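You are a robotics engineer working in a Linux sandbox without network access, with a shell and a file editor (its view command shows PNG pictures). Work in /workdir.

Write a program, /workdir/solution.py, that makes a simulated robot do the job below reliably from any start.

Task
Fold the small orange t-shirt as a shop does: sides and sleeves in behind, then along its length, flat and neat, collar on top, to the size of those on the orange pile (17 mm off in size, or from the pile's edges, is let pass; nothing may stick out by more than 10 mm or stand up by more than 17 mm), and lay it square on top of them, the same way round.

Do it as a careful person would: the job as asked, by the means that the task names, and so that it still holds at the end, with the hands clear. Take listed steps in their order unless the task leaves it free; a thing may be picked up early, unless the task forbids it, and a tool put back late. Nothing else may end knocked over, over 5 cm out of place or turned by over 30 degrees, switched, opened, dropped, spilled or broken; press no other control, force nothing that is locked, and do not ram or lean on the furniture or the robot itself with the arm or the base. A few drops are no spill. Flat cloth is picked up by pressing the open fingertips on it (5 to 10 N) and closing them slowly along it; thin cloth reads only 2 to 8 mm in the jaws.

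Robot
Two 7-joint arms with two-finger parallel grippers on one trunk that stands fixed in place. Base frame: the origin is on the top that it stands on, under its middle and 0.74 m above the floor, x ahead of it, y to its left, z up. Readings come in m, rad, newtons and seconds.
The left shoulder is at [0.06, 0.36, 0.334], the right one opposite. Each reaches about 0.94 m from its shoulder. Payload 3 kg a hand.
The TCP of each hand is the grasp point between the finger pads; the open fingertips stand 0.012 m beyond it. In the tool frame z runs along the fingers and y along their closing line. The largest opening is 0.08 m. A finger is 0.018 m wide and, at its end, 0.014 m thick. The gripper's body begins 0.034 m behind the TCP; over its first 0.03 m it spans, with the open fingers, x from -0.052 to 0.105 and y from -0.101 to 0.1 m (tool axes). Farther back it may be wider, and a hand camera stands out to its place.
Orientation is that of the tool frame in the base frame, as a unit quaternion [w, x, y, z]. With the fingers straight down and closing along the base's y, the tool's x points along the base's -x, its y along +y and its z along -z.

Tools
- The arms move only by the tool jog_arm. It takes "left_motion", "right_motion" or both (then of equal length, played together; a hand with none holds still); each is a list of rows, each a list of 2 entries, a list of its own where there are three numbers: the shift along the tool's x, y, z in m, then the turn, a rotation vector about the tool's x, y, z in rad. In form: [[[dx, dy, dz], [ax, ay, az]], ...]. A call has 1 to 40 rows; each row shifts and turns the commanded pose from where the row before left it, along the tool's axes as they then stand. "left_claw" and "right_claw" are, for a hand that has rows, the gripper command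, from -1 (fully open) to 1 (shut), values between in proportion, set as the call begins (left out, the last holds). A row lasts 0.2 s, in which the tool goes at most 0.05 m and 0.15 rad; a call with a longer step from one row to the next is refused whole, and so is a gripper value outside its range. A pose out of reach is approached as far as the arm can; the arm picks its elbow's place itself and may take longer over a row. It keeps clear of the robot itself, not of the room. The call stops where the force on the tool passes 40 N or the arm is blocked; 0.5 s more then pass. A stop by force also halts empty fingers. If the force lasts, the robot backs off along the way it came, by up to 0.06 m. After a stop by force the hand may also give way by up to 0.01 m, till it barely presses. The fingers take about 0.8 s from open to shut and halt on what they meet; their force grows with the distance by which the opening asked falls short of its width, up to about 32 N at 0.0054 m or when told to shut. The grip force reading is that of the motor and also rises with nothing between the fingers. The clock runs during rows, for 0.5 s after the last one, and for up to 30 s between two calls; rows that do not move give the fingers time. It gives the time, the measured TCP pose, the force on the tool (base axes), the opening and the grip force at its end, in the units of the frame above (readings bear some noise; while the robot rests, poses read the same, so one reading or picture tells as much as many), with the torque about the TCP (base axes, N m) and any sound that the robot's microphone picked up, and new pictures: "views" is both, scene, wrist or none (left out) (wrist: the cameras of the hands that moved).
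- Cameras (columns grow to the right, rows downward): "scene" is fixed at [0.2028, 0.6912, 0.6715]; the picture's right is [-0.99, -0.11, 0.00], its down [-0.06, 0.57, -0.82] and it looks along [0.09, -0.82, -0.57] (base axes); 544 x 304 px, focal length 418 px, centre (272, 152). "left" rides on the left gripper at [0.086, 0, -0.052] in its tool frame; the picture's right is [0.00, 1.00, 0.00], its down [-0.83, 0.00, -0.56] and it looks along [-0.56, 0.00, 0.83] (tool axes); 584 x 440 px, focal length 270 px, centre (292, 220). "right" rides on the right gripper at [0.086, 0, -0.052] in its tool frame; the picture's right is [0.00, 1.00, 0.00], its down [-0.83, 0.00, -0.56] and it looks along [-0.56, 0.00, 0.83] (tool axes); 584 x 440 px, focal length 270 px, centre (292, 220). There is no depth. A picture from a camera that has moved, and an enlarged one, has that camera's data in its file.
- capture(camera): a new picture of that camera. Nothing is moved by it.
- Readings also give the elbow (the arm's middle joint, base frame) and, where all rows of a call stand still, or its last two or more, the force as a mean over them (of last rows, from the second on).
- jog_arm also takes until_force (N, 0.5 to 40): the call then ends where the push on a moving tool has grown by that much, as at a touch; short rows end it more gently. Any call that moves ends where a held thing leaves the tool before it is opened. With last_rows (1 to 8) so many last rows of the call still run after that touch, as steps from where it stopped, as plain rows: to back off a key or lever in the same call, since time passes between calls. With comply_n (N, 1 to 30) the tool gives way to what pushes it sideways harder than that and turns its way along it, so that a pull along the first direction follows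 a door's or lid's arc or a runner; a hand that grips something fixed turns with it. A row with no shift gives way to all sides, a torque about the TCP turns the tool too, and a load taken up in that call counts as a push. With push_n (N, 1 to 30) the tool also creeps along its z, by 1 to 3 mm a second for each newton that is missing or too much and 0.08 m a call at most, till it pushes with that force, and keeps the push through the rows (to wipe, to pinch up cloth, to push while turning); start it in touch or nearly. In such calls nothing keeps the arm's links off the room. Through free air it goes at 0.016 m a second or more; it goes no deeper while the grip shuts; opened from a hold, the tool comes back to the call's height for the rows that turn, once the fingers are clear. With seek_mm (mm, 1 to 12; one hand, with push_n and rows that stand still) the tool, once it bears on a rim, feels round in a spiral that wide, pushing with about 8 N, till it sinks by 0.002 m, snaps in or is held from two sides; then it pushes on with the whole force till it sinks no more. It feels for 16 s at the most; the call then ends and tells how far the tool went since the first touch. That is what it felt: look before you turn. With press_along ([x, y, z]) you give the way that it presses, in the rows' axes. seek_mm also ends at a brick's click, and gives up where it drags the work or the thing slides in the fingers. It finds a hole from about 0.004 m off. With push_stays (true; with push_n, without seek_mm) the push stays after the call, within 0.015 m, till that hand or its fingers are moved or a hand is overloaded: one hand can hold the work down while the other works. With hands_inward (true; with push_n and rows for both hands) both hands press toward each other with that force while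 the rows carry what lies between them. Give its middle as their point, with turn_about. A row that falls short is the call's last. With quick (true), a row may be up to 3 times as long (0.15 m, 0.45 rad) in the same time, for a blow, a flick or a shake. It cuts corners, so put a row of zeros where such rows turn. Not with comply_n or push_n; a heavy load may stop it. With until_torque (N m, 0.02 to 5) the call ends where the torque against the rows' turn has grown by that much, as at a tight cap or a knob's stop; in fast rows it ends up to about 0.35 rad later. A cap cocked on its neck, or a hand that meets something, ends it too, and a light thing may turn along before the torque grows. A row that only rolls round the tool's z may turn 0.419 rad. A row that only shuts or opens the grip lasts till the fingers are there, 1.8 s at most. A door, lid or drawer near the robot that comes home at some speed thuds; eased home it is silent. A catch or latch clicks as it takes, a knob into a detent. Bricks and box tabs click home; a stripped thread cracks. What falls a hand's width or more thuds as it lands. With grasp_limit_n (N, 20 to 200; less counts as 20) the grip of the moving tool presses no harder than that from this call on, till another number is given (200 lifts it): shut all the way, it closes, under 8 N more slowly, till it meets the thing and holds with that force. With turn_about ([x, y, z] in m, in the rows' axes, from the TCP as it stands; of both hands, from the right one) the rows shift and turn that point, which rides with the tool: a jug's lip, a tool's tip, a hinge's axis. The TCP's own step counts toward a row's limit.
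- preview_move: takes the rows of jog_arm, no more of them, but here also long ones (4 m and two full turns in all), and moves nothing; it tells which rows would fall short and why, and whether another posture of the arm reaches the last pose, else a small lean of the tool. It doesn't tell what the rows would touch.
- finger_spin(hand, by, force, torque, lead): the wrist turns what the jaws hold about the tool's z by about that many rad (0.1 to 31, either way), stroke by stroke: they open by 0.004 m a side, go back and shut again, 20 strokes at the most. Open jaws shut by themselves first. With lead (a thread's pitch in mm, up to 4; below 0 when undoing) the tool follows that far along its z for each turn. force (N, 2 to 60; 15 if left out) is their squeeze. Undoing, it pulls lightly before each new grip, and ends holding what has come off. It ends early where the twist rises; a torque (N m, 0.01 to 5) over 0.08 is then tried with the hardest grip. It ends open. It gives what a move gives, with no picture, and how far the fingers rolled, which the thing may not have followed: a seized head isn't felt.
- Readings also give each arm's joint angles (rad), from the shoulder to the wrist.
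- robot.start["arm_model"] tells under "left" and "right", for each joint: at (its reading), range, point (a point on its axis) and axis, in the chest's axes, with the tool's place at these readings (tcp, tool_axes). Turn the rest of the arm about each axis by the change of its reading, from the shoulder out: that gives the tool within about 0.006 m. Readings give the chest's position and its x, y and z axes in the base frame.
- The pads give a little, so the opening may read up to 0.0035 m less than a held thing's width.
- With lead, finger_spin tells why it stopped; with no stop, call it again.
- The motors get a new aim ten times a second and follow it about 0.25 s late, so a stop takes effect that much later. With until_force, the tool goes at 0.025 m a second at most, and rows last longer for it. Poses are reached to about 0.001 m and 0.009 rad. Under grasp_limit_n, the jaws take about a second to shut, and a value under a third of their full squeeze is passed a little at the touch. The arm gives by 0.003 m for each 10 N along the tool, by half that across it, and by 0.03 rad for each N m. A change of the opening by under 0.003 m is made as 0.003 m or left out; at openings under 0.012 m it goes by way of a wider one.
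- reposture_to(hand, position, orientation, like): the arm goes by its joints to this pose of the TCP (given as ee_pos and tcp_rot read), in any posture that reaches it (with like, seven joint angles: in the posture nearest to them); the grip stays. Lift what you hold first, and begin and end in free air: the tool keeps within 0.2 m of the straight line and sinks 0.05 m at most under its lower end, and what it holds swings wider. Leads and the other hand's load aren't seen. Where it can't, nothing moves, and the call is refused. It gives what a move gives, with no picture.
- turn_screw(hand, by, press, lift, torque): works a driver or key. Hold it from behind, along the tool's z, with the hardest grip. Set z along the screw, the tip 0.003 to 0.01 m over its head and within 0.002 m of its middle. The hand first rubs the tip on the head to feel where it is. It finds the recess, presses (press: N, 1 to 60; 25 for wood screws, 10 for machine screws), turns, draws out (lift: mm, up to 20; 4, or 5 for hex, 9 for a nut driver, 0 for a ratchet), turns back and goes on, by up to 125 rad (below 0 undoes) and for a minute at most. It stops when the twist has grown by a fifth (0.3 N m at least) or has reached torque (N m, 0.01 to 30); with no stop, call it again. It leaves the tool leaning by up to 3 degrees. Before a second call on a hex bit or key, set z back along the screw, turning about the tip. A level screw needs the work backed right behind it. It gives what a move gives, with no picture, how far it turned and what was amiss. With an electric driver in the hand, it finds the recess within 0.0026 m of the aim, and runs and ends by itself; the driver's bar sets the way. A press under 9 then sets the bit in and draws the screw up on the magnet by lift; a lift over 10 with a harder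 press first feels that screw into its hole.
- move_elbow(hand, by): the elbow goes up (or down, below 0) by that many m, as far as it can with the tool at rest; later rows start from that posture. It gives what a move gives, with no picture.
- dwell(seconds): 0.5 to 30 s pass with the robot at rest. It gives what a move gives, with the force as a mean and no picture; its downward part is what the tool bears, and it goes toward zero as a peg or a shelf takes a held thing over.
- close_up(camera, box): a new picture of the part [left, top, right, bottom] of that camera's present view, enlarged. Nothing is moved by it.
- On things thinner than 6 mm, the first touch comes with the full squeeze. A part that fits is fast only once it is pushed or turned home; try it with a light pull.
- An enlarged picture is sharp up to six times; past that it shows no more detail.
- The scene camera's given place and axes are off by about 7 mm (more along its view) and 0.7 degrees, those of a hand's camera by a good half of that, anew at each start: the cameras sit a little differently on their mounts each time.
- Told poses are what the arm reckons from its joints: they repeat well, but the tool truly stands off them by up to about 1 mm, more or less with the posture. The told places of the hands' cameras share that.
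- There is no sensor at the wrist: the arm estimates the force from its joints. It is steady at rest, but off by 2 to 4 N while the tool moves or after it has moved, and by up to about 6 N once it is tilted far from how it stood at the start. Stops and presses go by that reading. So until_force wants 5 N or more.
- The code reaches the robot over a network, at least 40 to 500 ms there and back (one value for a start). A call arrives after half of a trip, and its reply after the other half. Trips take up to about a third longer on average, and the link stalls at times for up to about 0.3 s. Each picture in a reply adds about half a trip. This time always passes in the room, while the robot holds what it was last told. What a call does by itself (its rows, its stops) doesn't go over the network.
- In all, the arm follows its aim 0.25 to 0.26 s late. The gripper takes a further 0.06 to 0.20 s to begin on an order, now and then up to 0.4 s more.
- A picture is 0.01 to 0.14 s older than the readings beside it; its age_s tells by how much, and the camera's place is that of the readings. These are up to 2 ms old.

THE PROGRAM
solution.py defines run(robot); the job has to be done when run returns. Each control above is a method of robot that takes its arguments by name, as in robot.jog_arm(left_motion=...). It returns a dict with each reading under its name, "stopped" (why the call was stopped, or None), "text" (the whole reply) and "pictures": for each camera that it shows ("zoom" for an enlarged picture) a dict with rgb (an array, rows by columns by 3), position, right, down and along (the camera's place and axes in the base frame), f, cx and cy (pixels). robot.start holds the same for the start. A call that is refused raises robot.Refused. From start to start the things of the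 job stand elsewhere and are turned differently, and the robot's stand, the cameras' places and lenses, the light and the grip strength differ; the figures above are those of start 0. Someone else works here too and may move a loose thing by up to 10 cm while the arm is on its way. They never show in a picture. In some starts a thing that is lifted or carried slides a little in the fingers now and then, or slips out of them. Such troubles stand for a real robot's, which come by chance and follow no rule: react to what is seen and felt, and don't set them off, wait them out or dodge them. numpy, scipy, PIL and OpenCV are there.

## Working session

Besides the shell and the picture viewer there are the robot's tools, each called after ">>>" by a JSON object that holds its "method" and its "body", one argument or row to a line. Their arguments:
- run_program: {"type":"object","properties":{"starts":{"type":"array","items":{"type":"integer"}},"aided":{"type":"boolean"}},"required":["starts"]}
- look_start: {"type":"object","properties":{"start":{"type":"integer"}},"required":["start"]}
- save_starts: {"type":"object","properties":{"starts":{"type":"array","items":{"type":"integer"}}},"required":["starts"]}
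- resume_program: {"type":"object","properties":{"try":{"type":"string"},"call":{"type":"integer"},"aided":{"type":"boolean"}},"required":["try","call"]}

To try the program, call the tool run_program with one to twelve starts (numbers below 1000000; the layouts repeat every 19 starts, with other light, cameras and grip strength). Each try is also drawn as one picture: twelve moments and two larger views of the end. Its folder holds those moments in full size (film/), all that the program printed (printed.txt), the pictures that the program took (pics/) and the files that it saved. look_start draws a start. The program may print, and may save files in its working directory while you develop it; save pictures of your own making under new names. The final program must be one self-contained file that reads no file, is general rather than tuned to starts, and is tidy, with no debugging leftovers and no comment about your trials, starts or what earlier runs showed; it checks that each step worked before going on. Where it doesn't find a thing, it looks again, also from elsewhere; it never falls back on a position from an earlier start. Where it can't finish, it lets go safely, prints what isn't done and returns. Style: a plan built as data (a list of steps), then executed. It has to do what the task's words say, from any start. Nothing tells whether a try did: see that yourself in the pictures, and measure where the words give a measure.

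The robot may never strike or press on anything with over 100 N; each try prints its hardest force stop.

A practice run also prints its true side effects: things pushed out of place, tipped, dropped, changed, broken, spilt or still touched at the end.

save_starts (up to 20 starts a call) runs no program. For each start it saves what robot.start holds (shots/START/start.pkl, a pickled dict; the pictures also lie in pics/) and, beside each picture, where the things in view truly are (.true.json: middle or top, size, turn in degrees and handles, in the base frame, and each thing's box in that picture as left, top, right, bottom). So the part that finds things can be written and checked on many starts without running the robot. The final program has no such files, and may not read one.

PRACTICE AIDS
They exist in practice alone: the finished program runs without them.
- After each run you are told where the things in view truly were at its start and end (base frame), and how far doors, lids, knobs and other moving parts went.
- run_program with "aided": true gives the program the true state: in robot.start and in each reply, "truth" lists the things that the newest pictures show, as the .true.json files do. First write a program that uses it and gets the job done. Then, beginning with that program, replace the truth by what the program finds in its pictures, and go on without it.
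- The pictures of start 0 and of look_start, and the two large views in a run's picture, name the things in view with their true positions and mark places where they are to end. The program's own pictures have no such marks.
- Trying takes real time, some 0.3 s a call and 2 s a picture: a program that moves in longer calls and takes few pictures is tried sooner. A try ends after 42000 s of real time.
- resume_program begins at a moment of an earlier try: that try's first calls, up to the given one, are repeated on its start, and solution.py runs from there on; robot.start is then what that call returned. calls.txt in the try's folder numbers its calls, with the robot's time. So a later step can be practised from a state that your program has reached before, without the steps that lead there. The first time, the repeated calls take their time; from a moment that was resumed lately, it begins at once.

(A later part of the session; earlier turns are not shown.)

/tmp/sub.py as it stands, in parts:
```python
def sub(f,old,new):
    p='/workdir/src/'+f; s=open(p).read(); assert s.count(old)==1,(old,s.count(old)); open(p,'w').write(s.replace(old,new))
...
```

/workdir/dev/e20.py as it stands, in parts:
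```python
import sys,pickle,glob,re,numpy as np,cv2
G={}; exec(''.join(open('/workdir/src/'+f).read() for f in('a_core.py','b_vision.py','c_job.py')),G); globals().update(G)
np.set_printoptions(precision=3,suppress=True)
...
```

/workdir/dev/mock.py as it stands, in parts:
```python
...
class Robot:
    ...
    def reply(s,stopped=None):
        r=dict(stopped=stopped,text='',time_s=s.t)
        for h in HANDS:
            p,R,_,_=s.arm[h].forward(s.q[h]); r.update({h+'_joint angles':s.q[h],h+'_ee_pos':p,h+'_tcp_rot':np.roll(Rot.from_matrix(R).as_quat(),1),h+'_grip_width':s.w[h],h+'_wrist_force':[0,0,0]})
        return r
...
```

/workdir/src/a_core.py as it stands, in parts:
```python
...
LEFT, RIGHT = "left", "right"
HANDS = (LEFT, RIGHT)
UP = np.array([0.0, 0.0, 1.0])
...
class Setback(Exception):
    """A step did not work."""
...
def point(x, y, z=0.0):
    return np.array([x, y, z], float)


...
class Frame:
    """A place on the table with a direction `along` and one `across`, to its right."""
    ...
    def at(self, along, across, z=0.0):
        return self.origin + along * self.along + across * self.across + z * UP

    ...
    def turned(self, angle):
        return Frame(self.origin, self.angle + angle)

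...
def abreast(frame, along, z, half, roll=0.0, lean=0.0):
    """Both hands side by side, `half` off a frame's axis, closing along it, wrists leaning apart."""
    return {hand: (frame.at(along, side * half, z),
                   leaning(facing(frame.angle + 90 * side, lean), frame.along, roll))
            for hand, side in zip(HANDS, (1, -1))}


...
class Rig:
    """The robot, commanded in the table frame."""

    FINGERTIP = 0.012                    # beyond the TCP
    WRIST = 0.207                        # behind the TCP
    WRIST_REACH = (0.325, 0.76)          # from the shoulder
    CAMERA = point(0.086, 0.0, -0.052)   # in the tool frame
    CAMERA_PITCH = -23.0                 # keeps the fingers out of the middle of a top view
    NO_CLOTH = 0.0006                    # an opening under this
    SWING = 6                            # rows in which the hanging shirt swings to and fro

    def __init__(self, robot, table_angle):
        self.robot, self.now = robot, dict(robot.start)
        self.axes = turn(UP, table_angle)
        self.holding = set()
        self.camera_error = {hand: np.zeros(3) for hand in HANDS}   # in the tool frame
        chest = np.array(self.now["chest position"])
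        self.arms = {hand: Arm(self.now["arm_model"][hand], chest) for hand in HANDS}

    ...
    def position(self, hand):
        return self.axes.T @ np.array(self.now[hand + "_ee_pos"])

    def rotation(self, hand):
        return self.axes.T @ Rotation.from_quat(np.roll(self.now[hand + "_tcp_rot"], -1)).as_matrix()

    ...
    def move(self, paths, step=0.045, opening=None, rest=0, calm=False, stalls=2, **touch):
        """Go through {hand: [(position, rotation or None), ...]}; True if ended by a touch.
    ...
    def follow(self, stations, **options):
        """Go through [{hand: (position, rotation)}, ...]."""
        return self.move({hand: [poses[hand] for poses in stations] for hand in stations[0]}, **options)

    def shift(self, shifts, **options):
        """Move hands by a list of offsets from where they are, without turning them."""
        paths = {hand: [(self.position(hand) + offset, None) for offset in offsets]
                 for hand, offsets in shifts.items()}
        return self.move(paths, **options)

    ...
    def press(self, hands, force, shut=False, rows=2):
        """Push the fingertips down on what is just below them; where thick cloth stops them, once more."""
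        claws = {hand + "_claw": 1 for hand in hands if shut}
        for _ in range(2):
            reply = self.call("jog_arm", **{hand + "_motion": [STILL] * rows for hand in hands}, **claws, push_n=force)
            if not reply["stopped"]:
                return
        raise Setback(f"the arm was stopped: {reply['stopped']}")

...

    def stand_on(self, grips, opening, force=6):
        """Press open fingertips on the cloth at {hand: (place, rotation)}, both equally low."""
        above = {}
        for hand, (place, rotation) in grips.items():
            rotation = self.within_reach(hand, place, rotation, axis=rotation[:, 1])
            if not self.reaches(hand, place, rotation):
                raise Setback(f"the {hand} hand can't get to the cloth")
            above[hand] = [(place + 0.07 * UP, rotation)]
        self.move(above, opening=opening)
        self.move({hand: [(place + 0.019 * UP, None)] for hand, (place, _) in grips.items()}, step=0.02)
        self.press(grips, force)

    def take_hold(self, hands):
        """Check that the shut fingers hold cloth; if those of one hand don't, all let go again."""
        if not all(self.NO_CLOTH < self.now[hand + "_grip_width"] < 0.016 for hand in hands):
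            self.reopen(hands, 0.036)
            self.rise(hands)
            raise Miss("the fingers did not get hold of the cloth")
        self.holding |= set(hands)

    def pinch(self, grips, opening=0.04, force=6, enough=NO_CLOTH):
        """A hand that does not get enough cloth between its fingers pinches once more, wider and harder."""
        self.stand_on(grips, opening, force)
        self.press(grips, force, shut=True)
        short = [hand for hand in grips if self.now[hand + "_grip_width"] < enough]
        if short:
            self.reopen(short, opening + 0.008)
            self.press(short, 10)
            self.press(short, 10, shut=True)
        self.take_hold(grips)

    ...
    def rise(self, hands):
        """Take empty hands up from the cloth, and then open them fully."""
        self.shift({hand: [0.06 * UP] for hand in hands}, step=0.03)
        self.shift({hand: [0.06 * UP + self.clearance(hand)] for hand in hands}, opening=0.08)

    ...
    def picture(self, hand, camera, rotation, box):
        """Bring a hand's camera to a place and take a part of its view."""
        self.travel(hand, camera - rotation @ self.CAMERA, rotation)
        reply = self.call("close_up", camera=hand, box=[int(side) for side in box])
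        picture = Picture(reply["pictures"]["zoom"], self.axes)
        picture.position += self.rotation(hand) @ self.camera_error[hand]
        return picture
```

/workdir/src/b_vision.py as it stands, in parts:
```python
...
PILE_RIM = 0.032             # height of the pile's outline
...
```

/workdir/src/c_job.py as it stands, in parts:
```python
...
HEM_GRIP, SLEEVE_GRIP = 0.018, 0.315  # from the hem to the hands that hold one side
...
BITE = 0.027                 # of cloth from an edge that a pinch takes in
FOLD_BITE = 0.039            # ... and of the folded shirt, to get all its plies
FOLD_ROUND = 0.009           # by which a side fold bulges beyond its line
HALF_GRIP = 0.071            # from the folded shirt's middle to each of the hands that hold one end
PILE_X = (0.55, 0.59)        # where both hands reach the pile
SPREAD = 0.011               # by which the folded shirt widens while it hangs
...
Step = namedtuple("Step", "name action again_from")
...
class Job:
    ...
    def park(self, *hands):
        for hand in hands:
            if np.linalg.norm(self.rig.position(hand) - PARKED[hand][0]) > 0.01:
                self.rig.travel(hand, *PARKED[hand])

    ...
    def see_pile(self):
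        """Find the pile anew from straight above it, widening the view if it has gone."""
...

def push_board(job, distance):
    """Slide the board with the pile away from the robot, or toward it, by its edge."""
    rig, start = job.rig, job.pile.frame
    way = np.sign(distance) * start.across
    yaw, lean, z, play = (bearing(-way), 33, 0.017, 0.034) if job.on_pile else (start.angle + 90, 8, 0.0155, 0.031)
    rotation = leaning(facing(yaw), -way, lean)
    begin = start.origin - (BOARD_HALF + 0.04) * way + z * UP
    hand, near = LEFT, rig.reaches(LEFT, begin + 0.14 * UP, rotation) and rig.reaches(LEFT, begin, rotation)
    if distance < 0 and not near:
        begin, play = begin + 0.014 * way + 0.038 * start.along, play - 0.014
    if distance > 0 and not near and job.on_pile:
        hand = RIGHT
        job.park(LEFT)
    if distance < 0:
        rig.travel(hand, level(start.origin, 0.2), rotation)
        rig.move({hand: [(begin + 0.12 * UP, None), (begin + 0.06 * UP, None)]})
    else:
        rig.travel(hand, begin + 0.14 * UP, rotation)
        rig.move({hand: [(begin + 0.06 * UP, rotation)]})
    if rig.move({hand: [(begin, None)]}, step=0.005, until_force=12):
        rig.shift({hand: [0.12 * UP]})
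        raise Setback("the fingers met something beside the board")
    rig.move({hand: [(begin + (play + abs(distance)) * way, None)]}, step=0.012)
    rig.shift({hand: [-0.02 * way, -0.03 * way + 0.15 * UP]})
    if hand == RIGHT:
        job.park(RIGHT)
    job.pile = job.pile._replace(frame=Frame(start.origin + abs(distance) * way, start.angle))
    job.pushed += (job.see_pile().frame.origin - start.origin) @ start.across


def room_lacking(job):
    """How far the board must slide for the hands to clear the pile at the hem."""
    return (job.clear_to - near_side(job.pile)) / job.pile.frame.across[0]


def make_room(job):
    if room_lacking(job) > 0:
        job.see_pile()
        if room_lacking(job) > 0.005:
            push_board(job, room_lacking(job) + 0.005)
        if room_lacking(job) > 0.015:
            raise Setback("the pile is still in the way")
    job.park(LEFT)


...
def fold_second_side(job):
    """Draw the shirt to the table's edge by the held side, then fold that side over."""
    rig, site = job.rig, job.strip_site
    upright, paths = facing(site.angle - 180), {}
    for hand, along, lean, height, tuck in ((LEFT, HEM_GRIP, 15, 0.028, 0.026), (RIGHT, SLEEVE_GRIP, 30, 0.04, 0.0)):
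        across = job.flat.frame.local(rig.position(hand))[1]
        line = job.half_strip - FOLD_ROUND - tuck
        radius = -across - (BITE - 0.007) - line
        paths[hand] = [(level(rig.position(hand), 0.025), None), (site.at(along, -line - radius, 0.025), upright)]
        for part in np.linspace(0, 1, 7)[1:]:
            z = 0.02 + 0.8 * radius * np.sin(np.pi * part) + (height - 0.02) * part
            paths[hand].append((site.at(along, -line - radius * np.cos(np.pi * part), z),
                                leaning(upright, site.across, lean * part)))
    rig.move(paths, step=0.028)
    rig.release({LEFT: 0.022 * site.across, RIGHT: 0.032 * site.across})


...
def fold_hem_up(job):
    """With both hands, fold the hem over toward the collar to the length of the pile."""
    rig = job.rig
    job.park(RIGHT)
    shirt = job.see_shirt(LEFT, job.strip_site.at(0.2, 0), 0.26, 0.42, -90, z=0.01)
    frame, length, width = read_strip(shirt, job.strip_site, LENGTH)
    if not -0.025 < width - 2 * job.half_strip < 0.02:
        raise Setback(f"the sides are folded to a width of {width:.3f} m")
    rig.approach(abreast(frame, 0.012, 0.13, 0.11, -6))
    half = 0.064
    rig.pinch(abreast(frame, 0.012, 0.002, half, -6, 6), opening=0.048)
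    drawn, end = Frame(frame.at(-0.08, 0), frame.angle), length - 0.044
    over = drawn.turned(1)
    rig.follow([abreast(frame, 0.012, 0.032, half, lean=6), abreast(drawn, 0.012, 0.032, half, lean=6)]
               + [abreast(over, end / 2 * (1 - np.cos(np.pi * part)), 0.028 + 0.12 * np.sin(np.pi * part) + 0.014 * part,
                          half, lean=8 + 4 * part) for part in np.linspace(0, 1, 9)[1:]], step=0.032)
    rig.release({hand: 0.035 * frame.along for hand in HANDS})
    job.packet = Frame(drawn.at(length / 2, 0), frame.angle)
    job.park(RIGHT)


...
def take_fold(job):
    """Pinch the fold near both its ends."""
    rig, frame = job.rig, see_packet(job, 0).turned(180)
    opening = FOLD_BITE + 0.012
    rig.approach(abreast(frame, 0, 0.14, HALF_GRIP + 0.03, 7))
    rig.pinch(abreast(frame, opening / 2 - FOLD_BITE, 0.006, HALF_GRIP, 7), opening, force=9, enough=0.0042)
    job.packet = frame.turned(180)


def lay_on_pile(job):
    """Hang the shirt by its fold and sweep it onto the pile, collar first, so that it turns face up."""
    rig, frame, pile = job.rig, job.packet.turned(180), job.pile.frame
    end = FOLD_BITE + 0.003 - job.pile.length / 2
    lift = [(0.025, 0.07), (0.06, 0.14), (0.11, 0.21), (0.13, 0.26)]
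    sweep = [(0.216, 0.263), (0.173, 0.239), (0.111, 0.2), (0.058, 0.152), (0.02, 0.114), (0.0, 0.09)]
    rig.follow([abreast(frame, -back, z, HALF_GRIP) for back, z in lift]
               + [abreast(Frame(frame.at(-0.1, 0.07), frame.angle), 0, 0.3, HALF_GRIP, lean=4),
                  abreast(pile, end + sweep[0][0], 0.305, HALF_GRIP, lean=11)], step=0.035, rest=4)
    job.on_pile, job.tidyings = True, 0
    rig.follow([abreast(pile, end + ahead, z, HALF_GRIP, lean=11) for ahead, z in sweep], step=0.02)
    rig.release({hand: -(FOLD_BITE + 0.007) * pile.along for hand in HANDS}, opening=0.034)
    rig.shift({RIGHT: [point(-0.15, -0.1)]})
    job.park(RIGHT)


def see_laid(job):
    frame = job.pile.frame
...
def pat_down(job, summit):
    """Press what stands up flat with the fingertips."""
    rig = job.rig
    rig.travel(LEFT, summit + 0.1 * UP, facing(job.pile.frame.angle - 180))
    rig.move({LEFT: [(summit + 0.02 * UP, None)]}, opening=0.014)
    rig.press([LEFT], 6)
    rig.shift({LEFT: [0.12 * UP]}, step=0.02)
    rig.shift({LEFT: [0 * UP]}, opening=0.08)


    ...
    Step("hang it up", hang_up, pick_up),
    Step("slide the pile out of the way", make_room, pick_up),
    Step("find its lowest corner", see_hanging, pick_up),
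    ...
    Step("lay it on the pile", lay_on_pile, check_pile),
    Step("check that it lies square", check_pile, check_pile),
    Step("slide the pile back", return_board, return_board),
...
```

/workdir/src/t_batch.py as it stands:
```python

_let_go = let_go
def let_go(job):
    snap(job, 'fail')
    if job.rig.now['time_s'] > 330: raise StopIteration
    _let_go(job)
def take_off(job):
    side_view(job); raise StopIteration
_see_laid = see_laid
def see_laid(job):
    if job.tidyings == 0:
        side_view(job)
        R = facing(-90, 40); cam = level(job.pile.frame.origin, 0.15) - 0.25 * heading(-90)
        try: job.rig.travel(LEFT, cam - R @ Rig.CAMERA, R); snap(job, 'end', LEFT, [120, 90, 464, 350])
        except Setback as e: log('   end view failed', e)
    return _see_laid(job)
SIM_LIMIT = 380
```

```bash
cd /workdir/src && rm -rf /tmp/src_bak_9 && cp -r /workdir/src /tmp/src_bak_9 && cat /tmp/sub.py && cat > /tmp/p1.py <<'EOF'
exec(open('/tmp/sub.py').read())
a='a_core.py'; b='b_vision.py'
sub(c, "((LEFT, HEM_GRIP, 15, 0.028, 0.026), (RIGHT, SLEEVE_GRIP, 30, 0.04, 0.0))", "((LEFT, HEM_GRIP, 15, 0.028, 0.012), (RIGHT, SLEEVE_GRIP, 30, 0.04, -0.005))")
sub(c, "FOLD_BITE = 0.039 ", "FOLD_BITE = 0.036 ")
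sub(c, """HALF_GRIP = 0.071            # from the folded shirt's middle to each of the hands that hold one end
""", """HALF_HEM = 0.066             # from the folded shirt's middle to each of the hands that hold its hem
HALF_GRIP = 0.071            # ... and its fold
PILE_SIDES = 0.412           # length and width of a folded shirt together
""")
sub(c, """    half = 0.064
    rig.pinch(abreast(frame, 0.012, 0.002, half, -6, 6), opening=0.048)
    drawn, end = Frame(frame.at(-0.08, 0), frame.angle), length - 0.044
    over = drawn.turned(1)
    rig.follow([abreast(frame, 0.012, 0.032, half, lean=6), abreast(drawn, 0.012, 0.032, half, lean=6)]
               + [abreast(over, end / 2 * (1 - np.cos(np.pi * part)), 0.028 + 0.12 * np.sin(np.pi * part) + 0.014 * part,
                          half, lean=8 + 4 * part) for part in np.linspace(0, 1, 9)[1:]], step=0.032)
""", """    rig.pinch(abreast(frame, 0.012, 0.002, HALF_HEM, -6, 6), opening=0.048)
    drawn, end = Frame(frame.at(-0.08, 0), frame.angle), length - 0.034
    arc = [abreast(drawn.turned(1), end / 2 * (1 - np.cos(np.pi * part)),
                   0.028 + 0.12 * np.sin(np.pi * part) + 0.014 * part, HALF_HEM, lean=8 + 4 * part)
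           for part in np.linspace(0, 1, 9)[1:]]
    rig.follow([abreast(place, 0.012, 0.032, HALF_HEM, lean=6) for place in (frame, drawn)] + arc, step=0.032)
""")
sub(c, "    end = FOLD_BITE + 0.003 - job.pile.length / 2\n", "    end = FOLD_BITE + 0.001 - job.pile.length / 2\n")
sub(c, """    rig.shift({RIGHT: [point(-0.15, -0.1)]})
    job.park(RIGHT)


def see_laid(job):""", """

def pat_flat(job):
    \"\"\"Press the shirt down along both its sides, where it has the most plies.\"\"\"
    rig, pile = job.rig, job.pile.frame
    for along in (-0.058, -0.028, 0.036):
        rig.follow([abreast(pile, along, z, HALF_HEM, lean=11) for z in (0.125, 0.086)], step=0.02, opening=0.05)
        rig.press(HANDS, 7, rows=7)
        rig.shift({hand: [0.04 * UP] for hand in HANDS}, step=0.02)
    rig.rise(HANDS)
    rig.shift({RIGHT: [point(-0.15, -0.1)]})
    job.park(RIGHT)


def see_laid(job):""")
sub(c, """    rig.move({LEFT: [(summit + 0.02 * UP, None)]}, opening=0.014)
    rig.press([LEFT], 6)
""", """    rig.move({LEFT: [(summit + 0.03 * UP, None), (summit, None)]}, step=0.02, opening=0.02)
    rig.press([LEFT], 7, rows=7)
""")
sub(c, """    Step("check that it lies square",""", """    Step("pat it flat", pat_flat, check_pile),
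    Step("check that it lies square",""")
sub(c, """def push_board(job, distance):""", """def measure_pile(job):
    \"\"\"Measure the pile from straight above; its size tells how far the camera is off along its view.\"\"\"
    rig, pile = job.rig, job.see_pile()
    scale = PILE_SIDES / (pile.length + pile.width)
    if not 0.9 < scale < 1.1:
        raise Setback("the pile is not seen whole")
    rig.camera_error[LEFT] += rig.rotation(LEFT).T @ UP * (scale - 1) * (pile.picture.position[2] - PILE_RIM)
    job.pile = pile._replace(length=scale * pile.length, width=scale * pile.width)


def push_board(job, distance):""")
sub(c, """    if room_lacking(job) > 0:
        job.see_pile()
        if room_lacking(job) > 0.005:
            push_board(job, room_lacking(job) + 0.005)
        if room_lacking(job) > 0.015:
            raise Setback("the pile is still in the way")
""", """    if room_lacking(job) > 0.005:
        push_board(job, room_lacking(job) + 0.005)
    if room_lacking(job) > 0.015:
        raise Setback("the pile is still in the way")
""")
sub(c, """    Step("slide the pile out of the way",""", """    Step("measure the pile", measure_pile, pick_up),
    Step("slide the pile out of the way",""")
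sub(a, """            if not reply["stopped"]:
                return
""", """            if not reply["stopped"] or shut and all(self.now[hand + "_grip_width"] < self.SHUT for hand in hands):
                return
""")
sub(a, """    NO_CLOTH = 0.0006                    # an opening under this
""", """    NO_CLOTH = 0.0006                    # an opening under this
    SHUT = 0.016                         # ... and that of fingers shut on cloth
""")
sub(a, """self.now[hand + "_grip_width"] < 0.016 for hand in hands):
            self.reopen""", """self.now[hand + "_grip_width"] < self.SHUT for hand in hands):
            self.reopen""")
sub(a, """    def stand_on(self, grips, opening, force=6):""", """    def stand_on(self, grips, opening, force=6, rows=2):""")
sub(a, """        self.press(grips, force)

""", """        self.press(grips, force, rows=rows)

""")
sub(a, """    def pinch(self, grips, opening=0.04, force=6, enough=NO_CLOTH):""", """    def pinch(self, grips, opening=0.04, force=6, rows=2, enough=NO_CLOTH):""")
sub(a, "        self.stand_on(grips, opening, force)\n", "        self.stand_on(grips, opening, force, rows)\n")
sub(a, "            self.press(short, 10)\n", "            self.press(short, 10, rows=rows)\n")
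sub(c, "opening, force=9, enough=0.0042)", "opening, 7, rows=6, enough=0.004)")
EOF
python3 /tmp/p1.py && cd /workdir && cat dev/mock.py | head -60; cat dev/e26.py
```

```text
def sub(f,old,new):
    p='/workdir/src/'+f; s=open(p).read(); assert s.count(old)==1,(old,s.count(old)); open(p,'w').write(s.replace(old,new))
c='c_job.py'
import sys,os,pickle,numpy as np,cv2
from scipy.spatial.transform import Rotation as Rot
G={}; exec(open('/workdir/solution.py').read(),G); globals().update({k:G[k] for k in 'Arm point heading turn UP Frame level HANDS'.split()})
sys.path.insert(0,'/workdir/dev'); from tab import TAB
os.makedirs('/tmp/mock',exist_ok=True); os.chdir('/tmp/mock')
AX=turn(UP,45)
MAT={0:(-0.044,-0.311),1:(-0.005,-0.305),2:(0.099,-0.416),3:(0.106,-0.464),5:(0.109,-0.455),7:(0.055,-0.302),9:(0.058,-0.404),15:(0.107,-0.306),17:(0,-0.417),18:(-0.092,-0.36),11:(0.115,-0.356)}
def segd(a,b,c,d):
    u=np.linspace(0,1,12)[:,None]; return np.linalg.norm((a+u*(b-a))[:,None]-(c+u*(d-c))[None],axis=-1).min()
class Robot:
    class Refused(Exception): pass
    def __init__(s,k):
        s.start=pickle.load(open(f'/workdir/shots/{k}/start.pkl','rb')); s.k=k; s.t=0
        s.arm={h:Arm(s.start['arm_model'][h],np.array(s.start['chest position'])) for h in HANDS}
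        s.q={h:np.array(s.start[h+'_joint angles']) for h in HANDS}; s.w={h:0.08 for h in HANDS}; s.pile=Frame(AX.T@level(TAB[k][1]),TAB[k][2]+45); s.worst={}
    def reply(s,stopped=None):
        r=dict(stopped=stopped,text='',time_s=s.t)
        for h in HANDS:
            p,R,_,_=s.arm[h].forward(s.q[h]); r.update({h+'_joint angles':s.q[h],h+'_ee_pos':p,h+'_tcp_rot':np.roll(Rot.from_matrix(R).as_quat(),1),h+'_grip_width':s.w[h],h+'_wrist_force':[0,0,0]})
        return r
    def check(s):
        L={}; m={}
        for h in HANDS:
            p,R,P,_=s.arm[h].forward(s.q[h]); L[h]=[P[0],P[3],P[4],P[6],p-0.05*R[:,2]]
            m[h[0]+'lim']=np.minimum(s.q[h]-s.arm[h].low,s.arm[h].high-s.q[h]).min()
            m[h[0]+'pole']=min(segd(a,b,point(0,0,0),point(0,0,0.9)) for a,b in zip(L[h],L[h][1:]))-0.1
        m['arms']=min(segd(a,b,c,d) for a,b in zip(L['left'],L['left'][1:]) for c,d in zip(L['right'],L['right'][1:]))-0.14
        for k,v in m.items():
            if v<0.02:
                key=(G['DBG']['step'],k)
                if v<s.worst.get(key,(9,))[0]:
                    h='left' if k[0]=='l' else 'right'; s.worst[key]=(round(float(v),3),G['DBG']['calls'],(AX.T@s.arm[h].forward(s.q[h])[0]).round(2).tolist(),s.q[h].round(2).tolist())
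    def jog_arm(s,**a):
        hs=[h for h in HANDS if h+'_motion' in a]; cmd={h:s.arm[h].forward(s.q[h])[:2] for h in hs}; p0=AX.T@s.arm[hs[0]].forward(s.q[hs[0]])[0]
        assert len({len(a[h+'_motion']) for h in hs})==1 and len(a[hs[0]+'_motion'])<=40
        for i in range(len(a[hs[0]+'_motion']) if a.get('until_force')!=6 else 5):
            for h in hs:
                d,r=a[h+'_motion'][i]; assert np.linalg.norm(d)<=0.05 and np.linalg.norm(r)<=0.15
                p,R=cmd[h]; p=p+R@d; R=R@Rot.from_rotvec(r).as_matrix(); cmd[h]=p,R
                for j in range(4):
                    p1,R1,P,A=s.arm[h].forward(s.q[h]); J=np.vstack([np.cross(A,p1-P).T,A.T]); e=np.r_[p-p1,Rot.from_matrix(R@R1.T).as_rotvec()]
                    s.q[h]=s.q[h]+J.T@np.linalg.solve(J@J.T+1e-5*np.eye(6),e)
            s.check(); s.t+=0.2
        for h in hs:
            if h+'_claw' in a: assert -1<=a[h+'_claw']<=1; s.w[h]=max(0.004,0.04*(1-a[h+'_claw']))
        p1=AX.T@s.arm[hs[0]].forward(s.q[hs[0]])[0]
        if G["DBG"]["step"] in("fetch_board","return_board") and p1[2]<0.02 and "until_force" in a: pp,RR,P,_=s.arm[hs[0]].forward(s.q[hs[0]]); print("  board",G["DBG"]["step"],hs[0],p1.round(3),"reach %.3f"%np.linalg.norm(pp-0.207*RR[:,2]-P[0]),s.q[hs[0]].round(2))
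        if G['DBG']['step'] in('make_room','return_board','fetch_board') and p0[2]<0.02 and p1[2]<0.02 and np.linalg.norm(p1-p0)>0.03:
            d=level(p1-p0); s.pile=Frame(s.pile.origin+d*(1-0.031/np.linalg.norm(d)),s.pile.angle)
        s.t+=0.7; return s.reply('touch' if a.get('until_force')==6 else None)
    def reposture_to(s,hand,position,orientation,like=None):
        if like is None: print('  no IK',G['DBG']['step'],hand,AX.T@position); raise s.Refused('x')
        q0=s.q[hand]
        for u in np.linspace(0,1,8): s.q[hand]=q0+u*(np.array(like)-q0); s.check()
        s.t+=4; return s.reply()
    def move_elbow(s,hand,by): 
        q=s.arm[hand].posture(*s.arm[hand].forward(s.q[hand])[:2]); print('  elbow',hand,G['DBG']['step'],s.q[hand].round(2),q is None or q.round(2))
        if q is not None: s.q[hand]=q
        return s.reply()
    def capture(s,camera): return s.close_up('left',[0,0,584,440])
import sys; sys.path.insert(0,'/workdir/dev'); from e20 import *
from vw import mont; import v2
run=sys.argv[1]; st=state(run,'check_pile'); pile=getpile(st)
def ortho(P,fr,z,a0,a1,h=0.14,g=0.0007):
    ac,al=np.meshgrid(np.arange(-h,h,g),np.arange(a0,a1,g),indexing='ij')
    return View(P,fr.at(al[...,None],ac[...,None])+z*UP).rgb.copy()
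ims=[v2.raw(f) for k in('fold_hem_up','take_fold') for f in sorted(glob.glob(f'runs/{run}/*{k}.pkl'))]
fs=sorted(glob.glob(f'runs/{run}/*check_pile.pkl'))
for f in fs[:2]:
    P,d=pic(f,st); im=ortho(P,pile.frame,0.066,-0.14,0.14); q=lambda a,b:(int(200+a/0.0007),int(200+b/0.0007))
    cv2.rectangle(im,q(-pile.length/2,-pile.width/2),q(pile.length/2,pile.width/2),(0,255,0),1); ims.append(im)
a,c=pile.frame.local(v2.shirt(d)@d['axes']); print('own',np.round(np.c_[a+pile.length/2,-c]*1000).astype(int).tolist(),'top',[x['top_z'] for x in (d['truth']['things'] if isinstance(d['truth'],dict) else d['truth']) if x['name'].startswith('small')])
ims+=[v2.raw(f) for k in('heldl','heldr','[0-9]_side','[0-9]_end') for f in sorted(glob.glob(f'runs/{run}/*{k}.pkl'))[:1]]
mont(ims,4,400)
```

```bash
cd /workdir && src/mk.sh z_hook.py && (timeout 500 python3 dev/mock.py 0 3 2>&1 | tail -30); src/mk.sh z_hook.py t_batch.py; python3 -m py_compile solution.py; ls runs | tail -20
```

```text
  elbow left lay_doubled [-0.22 -1.45  0.78  2.59  0.81  1.84  0.79] [ 1.08 -0.86  0.    2.68 -0.    1.32  1.7 ]
  board fetch_board left [ 0.849 -0.041  0.015] reach 0.641 [-0.33  0.73 -0.04  1.86  0.17  0.68 -2.68]
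  elbow left lay_doubled [-0.22 -1.45  0.78  2.59  0.81  1.84  0.79] [ 1.08 -0.86  0.    2.68 -0.    1.32  1.7 ]
  board fetch_board left [ 0.849 -0.041  0.015] reach 0.641 [-0.33  0.73 -0.04  1.86  0.17  0.68 -2.68]
0 t=1876
    ('lay_flat', 'rpole') (0.003, 720, [0.23, 0.04, 0.15], [1.62, 0.25, -0.19, 2.31, 1.05, 0.42, -0.12])
    ('fold_hem_up', 'arms') (0.002, 106, [0.46, -0.32, 0.07], [0.68, 0.77, 0.06, 1.6, 0.07, 0.88, -1.67])
    ('turn_packet', 'arms') (0.002, 763, [0.28, -0.29, 0.08], [0.35, 0.37, 0.41, 2.4, -0.35, 0.43, -1.41])
    ('take_fold', 'arms') (-0.001, 141, [0.19, -0.13, 0.06], [1.21, 0.29, -0.05, 2.55, -0.29, 0.36, 0.66])
    ('lay_on_pile', 'arms') (-0.001, 144, [0.19, -0.14, 0.05], [1.12, 0.32, 0.02, 2.57, -0.23, 0.28, 0.57])
    ('pat_flat', 'arms') (0.011, 150, [0.49, -0.16, 0.12], [0.81, 0.7, 0.18, 1.67, -0.2, 0.6, 0.14])
    ('lay_doubled', 'rlim') (0.017, 548, [0.46, -0.44, 0.12], [0.81, 0.7, -0.28, 1.64, 0.24, 0.84, -3.63])
      1 PRINT Not done: the shirt does not lie square on the pile.
  elbow left lay_doubled [-0.2  -1.44  0.78  2.59  0.81  1.83  0.8 ] [ 1.08 -0.86  0.    2.68  0.    1.32  1.7 ]
  board fetch_board left [ 0.84  -0.259  0.015] reach 0.752 [-0.06  1.04 -0.03  1.26  0.12  0.97 -2.67]
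  elbow left lay_doubled [-0.22 -1.45  0.79  2.59  0.82  1.84  0.79] [ 1.08 -0.86  0.    2.68  0.    1.32  1.7 ]
  board fetch_board left [ 0.84  -0.259  0.015] reach 0.752 [-0.06  1.04 -0.03  1.26  0.12  0.97 -2.67]
  elbow left lay_doubled [-0.2  -1.44  0.78  2.59  0.81  1.83  0.8 ] [ 1.08 -0.86  0.    2.68  0.    1.32  1.7 ]
  board fetch_board left [ 0.84  -0.259  0.015] reach 0.752 [-0.06  1.04 -0.03  1.26  0.12  0.97 -2.67]
  elbow left lay_doubled [-0.2  -1.44  0.78  2.59  0.81  1.83  0.8 ] [ 1.08 -0.86  0.    2.68  0.    1.32  1.7 ]
  board fetch_board left [ 0.84  -0.259  0.015] reach 0.752 [-0.06  1.04 -0.03  1.26  0.12  0.97 -2.67]
  elbow left lay_doubled [-0.22 -1.45  0.79  2.59  0.82  1.84  0.79] [ 1.08 -0.86  0.    2.68  0.    1.32  1.7 ]
  board fetch_board left [ 0.84  -0.259  0.015] reach 0.752 [-0.06  1.04 -0.03  1.26  0.12  0.97 -2.67]
3 t=1858
    ('fold_hem_up', 'arms') (0.002, 929, [0.46, -0.35, 0.07], [0.63, 0.78, 0.06, 1.59, 0.06, 0.9, -1.72])
    ('turn_packet', 'arms') (0.002, 1585, [0.18, -0.3, 0.04], [0.68, 0.3, 0.07, 2.7, -0.13, 0.15, -0.33])
    ('take_fold', 'arms') (-0.001, 964, [0.19, -0.13, 0.06], [1.21, 0.29, -0.05, 2.55, -0.29, 0.36, 0.66])
    ('lay_on_pile', 'arms') (-0.001, 967, [0.19, -0.14, 0.05], [1.12, 0.32, 0.02, 2.57, -0.23, 0.28, 0.57])
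    ('pat_flat', 'arms') (0.011, 973, [0.51, -0.3, 0.12], [0.7, 0.71, 0.09, 1.64, -0.15, 0.61, 0.25])
      1 PRINT Not done: the shirt does not lie square on the pile.
050_start71
050_start74
050_start75
051_start78
051_start79
051_start80
051_start82
051_start84
051_start85
051_start86
051_start87
051_start90
051_start91
051_start92
051_start94
052_start79
053_start79
054_start79
055_start79
056_start79
```

>>> {"method": "run_program", "body": {
  "starts": [95,96,97,98,99,100,101,102,103,104,105,106],
  "aided": true
}}

```text
start 95: the program ran to its end; ended at 395 s after 193 calls; force stops 0; side effects: kt board was pushed out of place; picture: runs/057_start95/film.png
truly, at the start (base frame, m): small orange t-shirt middle [0.178, 0.033, 0.022], its own corners (two of the hem, then the upper outer ends) [[0.227, 0.007, 0.003], [0.171, 0.033, 0.002], [0.208, 0.097, 0.001], [0.114, -0.072, 0.002]], the middle of its top edge [0.122, 0.048, 0.002], 22% lying open; folded orange t-shirt middle [0.448, 0.304, 0.037], turned 57.0 degrees; folded orange t-shirt middle [0.432, 0.303, 0.016], turned 54.0 degrees; shirt board middle [0.441, 0.303, 0.003], turned 55.0 degrees
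truly, at the end (base frame, m): small orange t-shirt middle [0.318, 0.111, 0.006], its own corners (two of the hem, then the upper outer ends) [[0.454, 0.284, 0.013], [0.56, 0.154, 0.003], [0.369, -0.116, 0.005], [0.248, 0.03, 0.013]], the middle of its top edge [0.152, 0.019, 0.005], 72% lying open; folded orange t-shirt middle [0.545, 0.454, 0.037], turned 58.0 degrees; folded orange t-shirt middle [0.529, 0.452, 0.016], turned 56.0 degrees; shirt board middle [0.538, 0.453, 0.003], turned 57.0 degrees

start 96: the program ran to its end; ended at 439 s after 189 calls; force stops 0; side effects: none; picture: runs/057_start96/film.png
truly, at the start (base frame, m): small orange t-shirt middle [0.265, 0.038, 0.022], its own corners (two of the hem, then the upper outer ends) [[0.316, 0.015, 0.003], [0.258, 0.037, 0.002], [0.291, 0.103, 0.001], [0.207, -0.071, 0.002]], the middle of its top edge [0.209, 0.049, 0.002], 22% lying open; folded orange t-shirt middle [0.531, 0.274, 0.037], turned 51.0 degrees; folded orange t-shirt middle [0.517, 0.276, 0.016], turned 49.0 degrees; shirt board middle [0.524, 0.274, 0.003], turned 50.0 degrees
truly, at the end (base frame, m): small orange t-shirt middle [0.553, 0.259, 0.06], its own corners (two of the hem, then the upper outer ends) [[0.415, 0.254, 0.051], [0.501, 0.348, 0.054], [0.487, 0.241, 0.053], [0.572, 0.302, 0.065]], the middle of its top edge [0.452, 0.315, 0.05], 28% lying open; folded orange t-shirt middle [0.536, 0.272, 0.037], turned 56.0 degrees; folded orange t-shirt middle [0.52, 0.271, 0.016], turned 53.0 degrees; shirt board middle [0.529, 0.271, 0.003], turned 54.0 degrees

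start 97: the program ran to its end; ended at 486 s after 203 calls; force stops 0; side effects: none; picture: runs/057_start97/film.png
truly, at the start (base frame, m): small orange t-shirt middle [0.333, 0.108, 0.022], its own corners (two of the hem, then the upper outer ends) [[0.388, 0.105, 0.003], [0.326, 0.104, 0.002], [0.332, 0.178, 0.001], [0.319, -0.015, 0.001]], the middle of its top edge [0.276, 0.097, 0.002], 22% lying open; folded orange t-shirt middle [0.67, 0.362, 0.037], turned 23.0 degrees; folded orange t-shirt middle [0.661, 0.365, 0.016], turned 20.0 degrees; shirt board middle [0.664, 0.365, 0.003], turned 22.0 degrees
truly, at the end (base frame, m): small orange t-shirt middle [0.693, 0.338, 0.06], its own corners (two of the hem, then the upper outer ends) [[0.574, 0.417, 0.051], [0.675, 0.439, 0.058], [0.633, 0.345, 0.053], [0.745, 0.35, 0.061]], the middle of its top edge [0.664, 0.444, 0.064], 27% lying open; folded orange t-shirt middle [0.68, 0.358, 0.037], turned 23.0 degrees; folded orange t-shirt middle [0.671, 0.361, 0.016], turned 20.0 degrees

start 98: the program ran to its end; ended at 417 s after 189 calls; force stops 0; side effects: none; picture: runs/057_start98/film.png
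truly, at the start (base frame, m): small orange t-shirt middle [0.41, 0.063, 0.022], its own corners (two of the hem, then the upper outer ends) [[0.465, 0.068, 0.003], [0.404, 0.059, 0.002], [0.401, 0.133, 0.001], [0.411, -0.06, 0.002]], the middle of its top edge [0.355, 0.046, 0.002], 21% lying open; folded orange t-shirt middle [0.593, 0.224, 0.037], turned 37.0 degrees; folded orange t-shirt middle [0.588, 0.234, 0.016], turned 35.0 degrees; shirt board middle [0.586, 0.225, 0.003], turned 36.0 degrees
truly, at the end (base frame, m): small orange t-shirt middle [0.618, 0.198, 0.06], its own corners (two of the hem, then the upper outer ends) [[0.512, 0.248, 0.052], [0.568, 0.294, 0.057], [0.573, 0.195, 0.052], [0.641, 0.23, 0.072]], the middle of its top edge [0.542, 0.277, 0.056], 27% lying open; folded orange t-shirt middle [0.597, 0.219, 0.037], turned 41.0 degrees

start 99: the program ran to its end; ended at 524 s after 251 calls; force stops 0; side effects: none; picture: runs/057_start99/film.png
truly, at the start (base frame, m): small orange t-shirt middle [0.325, 0.08, 0.022], its own corners (two of the hem, then the upper outer ends) [[0.373, 0.051, 0.003], [0.318, 0.08, 0.002], [0.358, 0.142, 0.001], [0.254, -0.021, 0.002]], the middle of its top edge [0.27, 0.098, 0.002], 22% lying open; folded orange t-shirt middle [0.551, 0.309, 0.037], turned 69.0 degrees; folded orange t-shirt middle [0.541, 0.309, 0.016], turned 67.0 degrees; shirt board middle [0.545, 0.306, 0.003], turned 68.0 degrees
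truly, at the end (base frame, m): small orange t-shirt middle [0.566, 0.285, 0.062], its own corners (two of the hem, then the upper outer ends) [[0.44, 0.289, 0.049], [0.521, 0.373, 0.049], [0.531, 0.303, 0.064], [0.578, 0.34, 0.065]], the middle of its top edge [0.45, 0.293, 0.063], 28% lying open; folded orange t-shirt middle [0.549, 0.288, 0.037], turned 72.0 degrees; folded orange t-shirt middle [0.541, 0.289, 0.016], turned 69.0 degrees; shirt board middle [0.543, 0.285, 0.003], turned 71.0 degrees

start 100: the program ran to its end; ended at 417 s after 203 calls; force stops 0; side effects: none; picture: runs/057_start100/film.png
truly, at the start (base frame, m): small orange t-shirt middle [0.418, 0.038, 0.022], its own corners (two of the hem, then the upper outer ends) [[0.462, 0.005, 0.003], [0.41, 0.039, 0.002], [0.456, 0.097, 0.001], [0.338, -0.055, 0.002]], the middle of its top edge [0.365, 0.062, 0.002], 22% lying open; folded orange t-shirt middle [0.731, 0.303, 0.037], turned 66.0 degrees; folded orange t-shirt middle [0.719, 0.302, 0.016], turned 63.0 degrees; shirt board middle [0.724, 0.301, 0.003], turned 64.0 degrees
truly, at the end (base frame, m): small orange t-shirt middle [0.731, 0.31, 0.061], its own corners (two of the hem, then the upper outer ends) [[0.59, 0.253, 0.045], [0.641, 0.369, 0.058], [0.68, 0.274, 0.056], [0.745, 0.363, 0.071]], the middle of its top edge [0.626, 0.329, 0.058], 27% lying open

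start 101: the program ran to its end; ended at 402 s after 193 calls; force stops 0; side effects: none; picture: runs/057_start101/film.png
truly, at the start (base frame, m): small orange t-shirt middle [0.281, 0.017, 0.022], its own corners (two of the hem, then the upper outer ends) [[0.336, 0.005, 0.003], [0.274, 0.015, 0.002], [0.292, 0.086, 0.001], [0.247, -0.101, 0.002]], the middle of its top edge [0.223, 0.017, 0.002], 22% lying open; folded orange t-shirt middle [0.564, 0.268, 0.037], turned 59.0 degrees; folded orange t-shirt middle [0.548, 0.266, 0.016], turned 56.0 degrees; shirt board middle [0.557, 0.267, 0.003], turned 57.0 degrees
truly, at the end (base frame, m): small orange t-shirt middle [0.59, 0.255, 0.06], its own corners (two of the hem, then the upper outer ends) [[0.471, 0.248, 0.049], [0.53, 0.344, 0.052], [0.561, 0.219, 0.062], [0.609, 0.304, 0.062]], the middle of its top edge [0.48, 0.301, 0.049], 28% lying open; folded orange t-shirt middle [0.568, 0.268, 0.037], turned 62.0 degrees; folded orange t-shirt middle [0.553, 0.266, 0.016], turned 59.0 degrees; shirt board middle [0.561, 0.266, 0.003], turned 60.0 degrees

start 102: the program ran to its end; ended at 387 s after 224 calls; force stops 1, the hardest at 42 N; side effects: kt board was pushed out of place; kt tee is still touched; picture: runs/057_start102/film.png
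truly, at the start (base frame, m): small orange t-shirt middle [0.294, 0.146, 0.022], its own corners (two of the hem, then the upper outer ends) [[0.35, 0.141, 0.003], [0.288, 0.143, 0.002], [0.298, 0.216, 0.001], [0.274, 0.025, 0.002]], the middle of its top edge [0.237, 0.139, 0.002], 22% lying open; folded orange t-shirt middle [0.537, 0.405, 0.037], turned 27.0 degrees; folded orange t-shirt middle [0.529, 0.41, 0.016], turned 24.0 degrees; shirt board middle [0.531, 0.407, 0.003], turned 26.0 degrees
truly, at the end (base frame, m): small orange t-shirt middle [0.492, 0.118, 0.0], its own corners (two of the hem, then the upper outer ends) [[0.4, 0.297, 0.106], [0.346, 0.102, 0.005], [0.525, 0.066, -0.116], [0.492, 0.199, 0.001]], the middle of its top edge [0.619, 0.036, -0.075], 32% lying open; folded orange t-shirt middle [0.584, 0.428, 0.037], turned 28.0 degrees; folded orange t-shirt middle [0.576, 0.434, 0.016], turned 25.0 degrees; shirt board middle [0.577, 0.431, 0.003], turned 27.0 degrees

start 103: the program ran to its end; ended at 370 s after 191 calls; force stops 0; side effects: none; picture: runs/057_start103/film.png
truly, at the start (base frame, m): small orange t-shirt middle [0.315, 0.054, 0.022], its own corners (two of the hem, then the upper outer ends) [[0.368, 0.036, 0.003], [0.308, 0.053, 0.002], [0.334, 0.122, 0.001], [0.269, -0.06, 0.002]], the middle of its top edge [0.258, 0.06, 0.002], 22% lying open; folded orange t-shirt middle [0.496, 0.227, 0.037], turned 55.0 degrees; folded orange t-shirt middle [0.48, 0.226, 0.016], turned 53.0 degrees; shirt board middle [0.489, 0.226, 0.003], turned 54.0 degrees
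truly, at the end (base frame, m): small orange t-shirt middle [0.547, 0.242, 0.06], its own corners (two of the hem, then the upper outer ends) [[0.4, 0.254, 0.052], [0.477, 0.34, 0.062], [0.508, 0.241, 0.053], [0.58, 0.278, 0.069]], the middle of its top edge [0.447, 0.276, 0.058], 27% lying open; folded orange t-shirt middle [0.524, 0.259, 0.037], turned 57.0 degrees; folded orange t-shirt middle [0.508, 0.258, 0.016], turned 55.0 degrees; shirt board middle [0.517, 0.258, 0.003], turned 56.0 degrees

start 104: the program ran to its end; ended at 452 s after 212 calls; force stops 0; side effects: none; picture: runs/057_start104/film.png
truly, at the start (base frame, m): small orange t-shirt middle [0.322, 0.066, 0.022], its own corners (two of the hem, then the upper outer ends) [[0.364, 0.03, 0.003], [0.315, 0.067, 0.002], [0.364, 0.122, 0.001], [0.236, -0.023, 0.002]], the middle of its top edge [0.27, 0.093, 0.002], 22% lying open; folded orange t-shirt middle [0.589, 0.31, 0.037], turned 74.0 degrees; folded orange t-shirt middle [0.582, 0.311, 0.016], turned 71.0 degrees; shirt board middle [0.583, 0.307, 0.003], turned 73.0 degrees
truly, at the end (base frame, m): small orange t-shirt middle [0.615, 0.307, 0.058], its own corners (two of the hem, then the upper outer ends) [[0.498, 0.219, 0.022], [0.502, 0.351, 0.053], [0.56, 0.254, 0.053], [0.64, 0.352, 0.061]], the middle of its top edge [0.513, 0.347, 0.062], 29% lying open; folded orange t-shirt middle [0.595, 0.313, 0.037], turned 76.0 degrees; folded orange t-shirt middle [0.587, 0.311, 0.016], turned 75.0 degrees; shirt board middle [0.588, 0.308, 0.003], turned 76.0 degrees

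start 105: the program ran to its end; ended at 462 s after 227 calls; force stops 0; side effects: none; picture: runs/057_start105/film.png
truly, at the start (base frame, m): small orange t-shirt middle [0.467, 0.026, 0.022], its own corners (two of the hem, then the upper outer ends) [[0.522, 0.019, 0.003], [0.461, 0.023, 0.002], [0.472, 0.096, 0.001], [0.443, -0.095, 0.002]], the middle of its top edge [0.41, 0.021, 0.002], 22% lying open; folded orange t-shirt middle [0.593, 0.248, 0.037], turned 38.0 degrees; folded orange t-shirt middle [0.589, 0.258, 0.016], turned 35.0 degrees; shirt board middle [0.586, 0.249, 0.003], turned 36.0 degrees
truly, at the end (base frame, m): small orange t-shirt middle [0.611, 0.23, 0.061], its own corners (two of the hem, then the upper outer ends) [[0.489, 0.265, 0.057], [0.59, 0.319, 0.053], [0.542, 0.241, 0.057], [0.633, 0.26, 0.066]], the middle of its top edge [0.52, 0.298, 0.051], 28% lying open; folded orange t-shirt middle [0.599, 0.24, 0.037], turned 44.0 degrees; folded orange t-shirt middle [0.591, 0.246, 0.016], turned 41.0 degrees

start 106: the program ran to its end; ended at 426 s after 201 calls; force stops 0; side effects: none; picture: runs/057_start106/film.png
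truly, at the start (base frame, m): small orange t-shirt middle [0.405, 0.122, 0.022], its own corners (two of the hem, then the upper outer ends) [[0.457, 0.103, 0.003], [0.398, 0.12, 0.002], [0.424, 0.189, 0.001], [0.356, 0.009, 0.002]], the middle of its top edge [0.347, 0.129, 0.002], 22% lying open; folded orange t-shirt middle [0.634, 0.386, 0.037], turned 60.0 degrees; folded orange t-shirt middle [0.618, 0.384, 0.016], turned 57.0 degrees; shirt board middle [0.627, 0.384, 0.003], turned 59.0 degrees
truly, at the end (base frame, m): small orange t-shirt middle [0.637, 0.384, 0.061], its own corners (two of the hem, then the upper outer ends) [[0.51, 0.36, 0.057], [0.571, 0.453, 0.055], [0.587, 0.35, 0.057], [0.651, 0.43, 0.067]], the middle of its top edge [0.53, 0.417, 0.05], 26% lying open; folded orange t-shirt middle [0.618, 0.393, 0.037], turned 65.0 degrees; folded orange t-shirt middle [0.606, 0.393, 0.016], turned 63.0 degrees; shirt board middle [0.611, 0.391, 0.003], turned 64.0 degrees
```

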